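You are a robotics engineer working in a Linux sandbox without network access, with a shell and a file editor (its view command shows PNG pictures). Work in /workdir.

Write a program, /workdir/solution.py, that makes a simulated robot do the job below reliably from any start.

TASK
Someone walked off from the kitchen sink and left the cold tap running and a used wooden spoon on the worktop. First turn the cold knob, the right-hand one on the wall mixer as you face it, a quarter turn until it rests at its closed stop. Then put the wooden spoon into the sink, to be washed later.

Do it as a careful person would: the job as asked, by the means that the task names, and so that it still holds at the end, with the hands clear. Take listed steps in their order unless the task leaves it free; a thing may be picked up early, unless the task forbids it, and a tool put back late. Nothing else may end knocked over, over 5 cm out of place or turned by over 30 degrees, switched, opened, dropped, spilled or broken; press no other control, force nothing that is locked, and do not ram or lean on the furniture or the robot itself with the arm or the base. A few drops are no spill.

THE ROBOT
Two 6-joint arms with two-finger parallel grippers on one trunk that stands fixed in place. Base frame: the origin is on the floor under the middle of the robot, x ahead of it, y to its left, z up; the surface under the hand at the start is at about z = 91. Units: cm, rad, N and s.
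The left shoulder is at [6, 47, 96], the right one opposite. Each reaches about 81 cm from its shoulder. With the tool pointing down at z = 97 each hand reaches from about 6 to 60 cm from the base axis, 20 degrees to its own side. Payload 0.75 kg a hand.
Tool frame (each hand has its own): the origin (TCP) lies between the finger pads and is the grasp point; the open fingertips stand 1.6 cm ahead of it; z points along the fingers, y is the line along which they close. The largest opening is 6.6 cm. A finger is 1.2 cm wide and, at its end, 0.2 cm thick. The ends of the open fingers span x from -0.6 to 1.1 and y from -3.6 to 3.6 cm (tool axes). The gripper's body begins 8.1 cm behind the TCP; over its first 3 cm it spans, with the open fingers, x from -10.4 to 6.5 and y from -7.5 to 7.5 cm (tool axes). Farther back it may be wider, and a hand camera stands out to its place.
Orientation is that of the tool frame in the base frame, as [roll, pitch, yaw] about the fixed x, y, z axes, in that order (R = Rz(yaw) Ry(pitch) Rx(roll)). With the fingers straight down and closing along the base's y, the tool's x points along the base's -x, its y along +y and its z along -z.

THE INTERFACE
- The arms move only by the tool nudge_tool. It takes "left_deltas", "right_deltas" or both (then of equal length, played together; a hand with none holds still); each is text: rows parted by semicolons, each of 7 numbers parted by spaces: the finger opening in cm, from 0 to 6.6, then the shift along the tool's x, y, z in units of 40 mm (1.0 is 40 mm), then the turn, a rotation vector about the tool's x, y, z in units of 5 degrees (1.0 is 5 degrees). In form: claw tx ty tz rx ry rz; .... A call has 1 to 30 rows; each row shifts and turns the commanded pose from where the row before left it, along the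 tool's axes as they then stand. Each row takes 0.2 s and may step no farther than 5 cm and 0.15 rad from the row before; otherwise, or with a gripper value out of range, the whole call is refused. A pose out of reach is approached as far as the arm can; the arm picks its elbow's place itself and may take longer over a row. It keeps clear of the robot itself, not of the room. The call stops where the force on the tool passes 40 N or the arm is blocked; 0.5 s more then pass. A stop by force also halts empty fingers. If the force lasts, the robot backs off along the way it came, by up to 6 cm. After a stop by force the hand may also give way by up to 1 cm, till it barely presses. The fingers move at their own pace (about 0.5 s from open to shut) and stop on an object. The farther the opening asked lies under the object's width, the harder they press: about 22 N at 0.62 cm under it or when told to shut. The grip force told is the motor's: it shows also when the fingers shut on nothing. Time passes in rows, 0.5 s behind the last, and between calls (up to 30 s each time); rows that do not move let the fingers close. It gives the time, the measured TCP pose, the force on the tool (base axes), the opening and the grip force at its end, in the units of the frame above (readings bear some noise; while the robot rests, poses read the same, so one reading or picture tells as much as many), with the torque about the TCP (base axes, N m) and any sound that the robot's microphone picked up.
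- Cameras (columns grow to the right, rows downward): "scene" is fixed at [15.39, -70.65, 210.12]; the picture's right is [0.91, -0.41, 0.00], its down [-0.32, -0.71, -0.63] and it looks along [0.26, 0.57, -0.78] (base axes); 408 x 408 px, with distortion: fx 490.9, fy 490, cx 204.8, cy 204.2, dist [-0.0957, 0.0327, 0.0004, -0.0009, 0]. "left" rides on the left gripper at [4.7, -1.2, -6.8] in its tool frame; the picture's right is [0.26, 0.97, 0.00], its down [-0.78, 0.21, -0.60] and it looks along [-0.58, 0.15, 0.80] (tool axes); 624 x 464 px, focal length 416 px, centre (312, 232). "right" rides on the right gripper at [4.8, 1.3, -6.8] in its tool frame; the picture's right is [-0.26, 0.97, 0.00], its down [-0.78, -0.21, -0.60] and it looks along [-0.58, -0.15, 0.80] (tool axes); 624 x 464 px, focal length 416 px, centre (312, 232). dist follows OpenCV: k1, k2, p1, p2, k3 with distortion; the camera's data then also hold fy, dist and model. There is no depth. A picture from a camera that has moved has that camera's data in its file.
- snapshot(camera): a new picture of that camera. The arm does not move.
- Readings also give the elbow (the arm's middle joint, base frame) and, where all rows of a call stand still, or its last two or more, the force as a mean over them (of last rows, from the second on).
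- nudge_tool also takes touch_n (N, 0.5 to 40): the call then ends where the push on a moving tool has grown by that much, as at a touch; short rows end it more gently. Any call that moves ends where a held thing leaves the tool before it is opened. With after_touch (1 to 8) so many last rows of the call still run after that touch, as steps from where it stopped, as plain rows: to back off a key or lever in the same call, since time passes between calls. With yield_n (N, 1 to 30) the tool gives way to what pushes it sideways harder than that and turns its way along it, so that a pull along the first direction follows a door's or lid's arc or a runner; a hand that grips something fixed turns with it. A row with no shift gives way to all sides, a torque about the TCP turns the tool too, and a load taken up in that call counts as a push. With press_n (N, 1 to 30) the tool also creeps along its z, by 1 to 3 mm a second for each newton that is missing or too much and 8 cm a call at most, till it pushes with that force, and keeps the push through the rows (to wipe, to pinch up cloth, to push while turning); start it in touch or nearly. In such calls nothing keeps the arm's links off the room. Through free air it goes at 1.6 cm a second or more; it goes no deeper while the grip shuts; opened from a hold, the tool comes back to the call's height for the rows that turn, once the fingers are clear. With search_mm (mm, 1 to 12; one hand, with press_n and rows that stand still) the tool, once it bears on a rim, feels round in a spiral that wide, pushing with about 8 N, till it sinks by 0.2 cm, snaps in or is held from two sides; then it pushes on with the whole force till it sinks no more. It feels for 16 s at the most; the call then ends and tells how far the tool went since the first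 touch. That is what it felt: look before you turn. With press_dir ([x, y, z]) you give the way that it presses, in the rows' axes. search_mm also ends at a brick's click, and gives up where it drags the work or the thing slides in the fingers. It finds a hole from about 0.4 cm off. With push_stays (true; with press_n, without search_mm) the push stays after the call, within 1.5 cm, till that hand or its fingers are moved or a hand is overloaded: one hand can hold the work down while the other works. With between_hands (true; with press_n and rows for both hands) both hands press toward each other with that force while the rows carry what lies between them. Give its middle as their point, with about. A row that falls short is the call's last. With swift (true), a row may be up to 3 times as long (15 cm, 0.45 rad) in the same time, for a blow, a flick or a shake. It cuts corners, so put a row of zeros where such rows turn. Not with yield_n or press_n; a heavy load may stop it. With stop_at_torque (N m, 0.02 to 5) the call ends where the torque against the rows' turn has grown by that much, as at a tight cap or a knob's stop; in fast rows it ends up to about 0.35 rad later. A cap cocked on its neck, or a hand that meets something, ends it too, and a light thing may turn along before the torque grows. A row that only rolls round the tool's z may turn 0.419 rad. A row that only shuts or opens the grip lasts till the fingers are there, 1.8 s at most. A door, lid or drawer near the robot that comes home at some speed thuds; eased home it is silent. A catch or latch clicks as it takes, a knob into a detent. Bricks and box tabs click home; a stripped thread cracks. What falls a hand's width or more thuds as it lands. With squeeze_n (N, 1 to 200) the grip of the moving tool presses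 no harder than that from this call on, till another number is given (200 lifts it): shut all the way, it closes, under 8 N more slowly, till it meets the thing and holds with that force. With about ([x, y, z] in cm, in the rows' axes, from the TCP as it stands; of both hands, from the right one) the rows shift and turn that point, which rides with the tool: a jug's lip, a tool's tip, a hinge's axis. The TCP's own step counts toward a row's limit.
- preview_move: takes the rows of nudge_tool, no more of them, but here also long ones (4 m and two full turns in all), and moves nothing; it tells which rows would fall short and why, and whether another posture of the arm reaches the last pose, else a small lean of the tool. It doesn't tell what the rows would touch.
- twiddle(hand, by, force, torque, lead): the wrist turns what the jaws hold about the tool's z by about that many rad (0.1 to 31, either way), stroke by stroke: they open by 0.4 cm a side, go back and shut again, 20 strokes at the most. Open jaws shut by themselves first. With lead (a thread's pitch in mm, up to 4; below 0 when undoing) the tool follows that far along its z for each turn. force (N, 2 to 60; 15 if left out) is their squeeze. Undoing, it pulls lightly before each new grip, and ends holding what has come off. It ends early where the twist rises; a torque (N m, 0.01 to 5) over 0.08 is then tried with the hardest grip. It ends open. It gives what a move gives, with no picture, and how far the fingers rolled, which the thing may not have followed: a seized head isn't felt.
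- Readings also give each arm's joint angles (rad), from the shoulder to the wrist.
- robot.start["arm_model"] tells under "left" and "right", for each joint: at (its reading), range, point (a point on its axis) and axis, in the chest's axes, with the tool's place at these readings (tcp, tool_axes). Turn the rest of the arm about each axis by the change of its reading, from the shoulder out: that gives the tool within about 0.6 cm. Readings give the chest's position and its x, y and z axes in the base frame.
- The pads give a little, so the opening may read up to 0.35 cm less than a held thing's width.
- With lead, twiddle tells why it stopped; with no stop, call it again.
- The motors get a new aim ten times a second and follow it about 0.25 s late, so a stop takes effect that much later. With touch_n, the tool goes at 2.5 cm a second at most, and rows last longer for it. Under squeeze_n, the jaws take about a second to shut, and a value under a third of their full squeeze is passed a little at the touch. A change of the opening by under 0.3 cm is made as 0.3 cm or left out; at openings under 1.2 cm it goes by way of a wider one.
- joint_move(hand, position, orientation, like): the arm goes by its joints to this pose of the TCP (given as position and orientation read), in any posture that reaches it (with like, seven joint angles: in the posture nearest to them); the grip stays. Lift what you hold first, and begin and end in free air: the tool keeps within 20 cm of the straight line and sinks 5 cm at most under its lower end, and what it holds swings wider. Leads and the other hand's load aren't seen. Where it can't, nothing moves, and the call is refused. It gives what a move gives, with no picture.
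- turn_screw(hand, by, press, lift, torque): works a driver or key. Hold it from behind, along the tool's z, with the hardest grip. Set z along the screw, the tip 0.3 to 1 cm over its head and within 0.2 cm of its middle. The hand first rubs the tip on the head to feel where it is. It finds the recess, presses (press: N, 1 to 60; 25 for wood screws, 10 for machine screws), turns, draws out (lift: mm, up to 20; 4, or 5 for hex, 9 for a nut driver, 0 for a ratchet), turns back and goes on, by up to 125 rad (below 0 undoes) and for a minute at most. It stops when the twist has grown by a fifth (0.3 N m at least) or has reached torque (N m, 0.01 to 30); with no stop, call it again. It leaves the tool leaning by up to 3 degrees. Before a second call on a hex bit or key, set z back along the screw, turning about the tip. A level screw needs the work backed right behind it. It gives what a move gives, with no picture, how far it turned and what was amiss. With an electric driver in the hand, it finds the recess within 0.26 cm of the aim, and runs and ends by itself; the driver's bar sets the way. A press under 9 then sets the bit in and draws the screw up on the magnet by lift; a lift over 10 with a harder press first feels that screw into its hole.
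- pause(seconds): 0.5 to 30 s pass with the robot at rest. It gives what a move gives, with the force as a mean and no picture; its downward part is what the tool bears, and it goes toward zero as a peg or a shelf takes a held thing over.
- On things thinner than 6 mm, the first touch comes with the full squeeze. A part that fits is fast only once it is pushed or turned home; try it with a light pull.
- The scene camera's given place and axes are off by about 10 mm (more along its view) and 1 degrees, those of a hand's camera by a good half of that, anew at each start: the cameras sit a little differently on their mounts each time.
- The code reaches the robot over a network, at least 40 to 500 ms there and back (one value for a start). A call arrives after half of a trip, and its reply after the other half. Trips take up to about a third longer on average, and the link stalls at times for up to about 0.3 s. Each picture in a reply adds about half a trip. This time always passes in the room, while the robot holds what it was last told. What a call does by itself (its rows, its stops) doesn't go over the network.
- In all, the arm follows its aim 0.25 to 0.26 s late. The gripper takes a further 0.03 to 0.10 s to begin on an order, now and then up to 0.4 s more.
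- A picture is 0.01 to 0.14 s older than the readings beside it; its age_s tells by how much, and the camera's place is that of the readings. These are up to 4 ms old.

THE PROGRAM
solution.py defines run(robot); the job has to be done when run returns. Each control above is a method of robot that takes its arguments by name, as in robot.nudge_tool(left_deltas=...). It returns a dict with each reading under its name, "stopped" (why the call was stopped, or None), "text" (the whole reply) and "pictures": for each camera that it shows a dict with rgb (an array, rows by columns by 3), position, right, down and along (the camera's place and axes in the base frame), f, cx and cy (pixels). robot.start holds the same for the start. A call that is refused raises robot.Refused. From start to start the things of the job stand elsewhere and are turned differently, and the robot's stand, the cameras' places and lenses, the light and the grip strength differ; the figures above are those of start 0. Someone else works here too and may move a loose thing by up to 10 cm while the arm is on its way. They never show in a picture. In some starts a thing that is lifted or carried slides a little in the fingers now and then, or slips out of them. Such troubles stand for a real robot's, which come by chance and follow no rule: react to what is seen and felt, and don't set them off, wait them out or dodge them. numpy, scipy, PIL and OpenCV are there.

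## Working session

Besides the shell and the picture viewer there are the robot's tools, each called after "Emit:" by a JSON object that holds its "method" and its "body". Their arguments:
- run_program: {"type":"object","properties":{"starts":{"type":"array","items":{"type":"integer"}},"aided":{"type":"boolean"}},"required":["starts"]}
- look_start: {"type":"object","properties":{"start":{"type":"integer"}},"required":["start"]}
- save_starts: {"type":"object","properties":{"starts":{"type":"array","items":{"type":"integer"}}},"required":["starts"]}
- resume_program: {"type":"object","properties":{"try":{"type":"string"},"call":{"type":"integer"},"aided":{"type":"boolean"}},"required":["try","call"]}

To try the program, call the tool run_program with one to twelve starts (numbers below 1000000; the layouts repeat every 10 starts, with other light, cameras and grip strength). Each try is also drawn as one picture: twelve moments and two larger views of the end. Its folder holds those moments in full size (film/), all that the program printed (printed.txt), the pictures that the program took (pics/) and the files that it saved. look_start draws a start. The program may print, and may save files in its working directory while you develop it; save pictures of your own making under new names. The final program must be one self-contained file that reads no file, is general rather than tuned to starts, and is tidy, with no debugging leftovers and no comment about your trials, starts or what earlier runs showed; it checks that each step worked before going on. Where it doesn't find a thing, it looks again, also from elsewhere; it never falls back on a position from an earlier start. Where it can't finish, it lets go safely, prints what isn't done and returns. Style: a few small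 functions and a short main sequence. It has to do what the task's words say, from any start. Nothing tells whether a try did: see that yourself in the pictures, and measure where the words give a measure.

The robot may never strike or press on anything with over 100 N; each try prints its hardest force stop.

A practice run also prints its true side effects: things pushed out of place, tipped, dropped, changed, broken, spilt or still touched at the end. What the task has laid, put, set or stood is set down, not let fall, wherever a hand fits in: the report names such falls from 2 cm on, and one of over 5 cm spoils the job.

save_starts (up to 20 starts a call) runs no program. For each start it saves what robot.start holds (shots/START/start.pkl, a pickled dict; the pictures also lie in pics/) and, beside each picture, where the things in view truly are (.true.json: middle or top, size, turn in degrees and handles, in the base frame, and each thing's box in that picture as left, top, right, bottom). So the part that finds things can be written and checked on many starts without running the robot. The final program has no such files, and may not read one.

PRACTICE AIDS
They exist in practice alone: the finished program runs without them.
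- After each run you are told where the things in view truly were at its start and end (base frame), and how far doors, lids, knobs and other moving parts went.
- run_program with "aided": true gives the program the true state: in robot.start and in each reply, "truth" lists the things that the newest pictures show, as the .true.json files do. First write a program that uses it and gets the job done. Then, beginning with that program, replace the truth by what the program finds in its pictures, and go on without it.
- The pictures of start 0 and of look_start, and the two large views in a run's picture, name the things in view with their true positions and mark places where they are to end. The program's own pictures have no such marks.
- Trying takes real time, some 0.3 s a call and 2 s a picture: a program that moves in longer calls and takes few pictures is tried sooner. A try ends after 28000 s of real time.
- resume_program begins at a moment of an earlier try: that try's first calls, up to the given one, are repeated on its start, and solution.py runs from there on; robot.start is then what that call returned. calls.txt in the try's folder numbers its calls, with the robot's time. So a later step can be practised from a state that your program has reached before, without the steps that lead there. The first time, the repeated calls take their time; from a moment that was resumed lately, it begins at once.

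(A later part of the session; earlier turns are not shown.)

View /workdir/runs/051_start125/film.png

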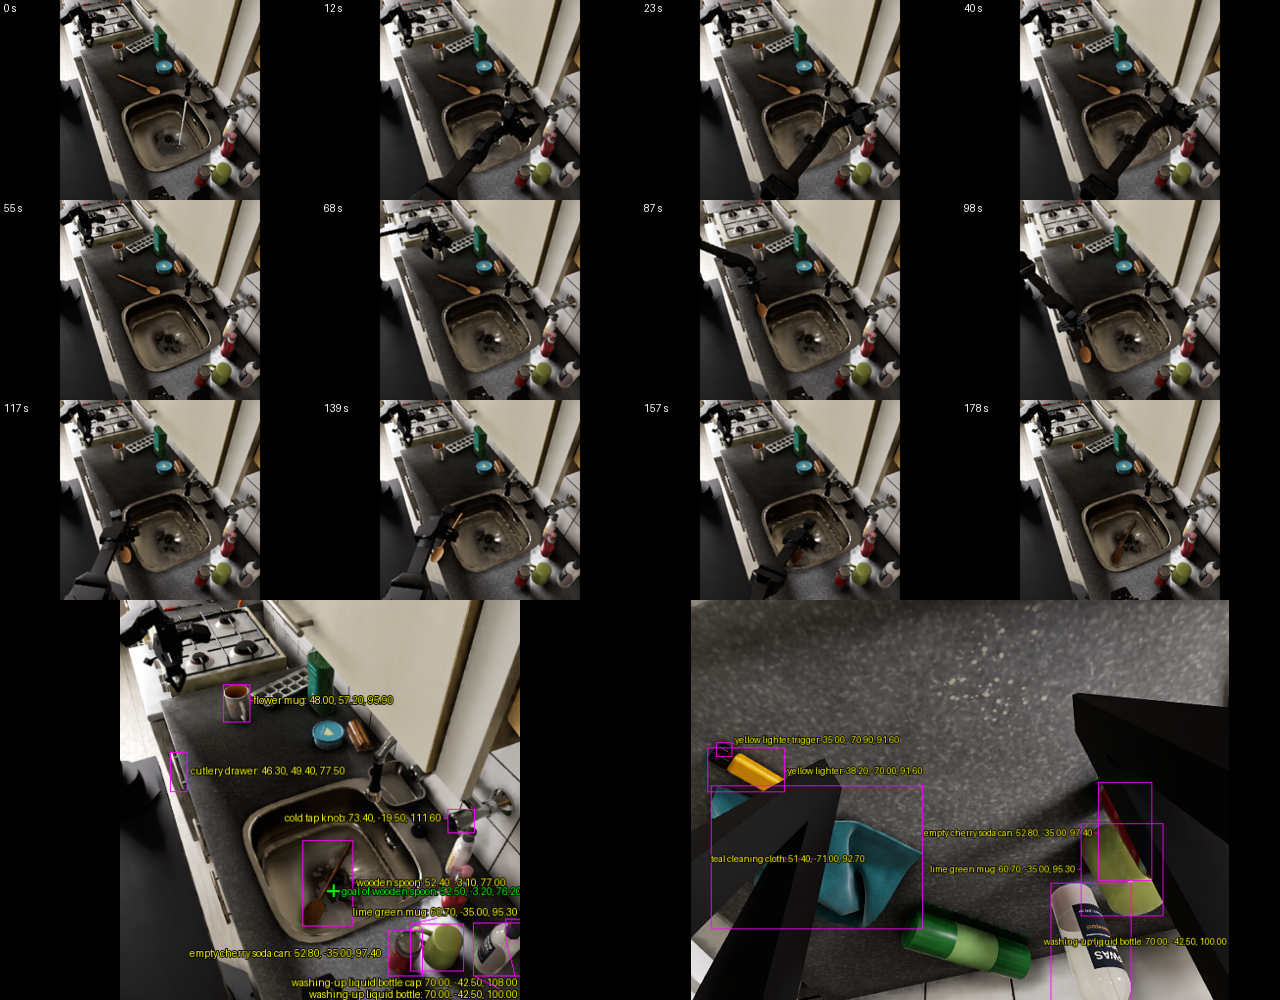

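```bash
cd /workdir && md5sum solution.py dev/main.py runs/051_start125/solution.py && tail -n 3 runs/051_start12?/printed.txt | grep -c empty
```

```text
c2c16e742ddd6ccf45d77d653f328400  solution.py
c2c16e742ddd6ccf45d77d653f328400  dev/main.py
c2c16e742ddd6ccf45d77d653f328400  runs/051_start125/solution.py
4
```

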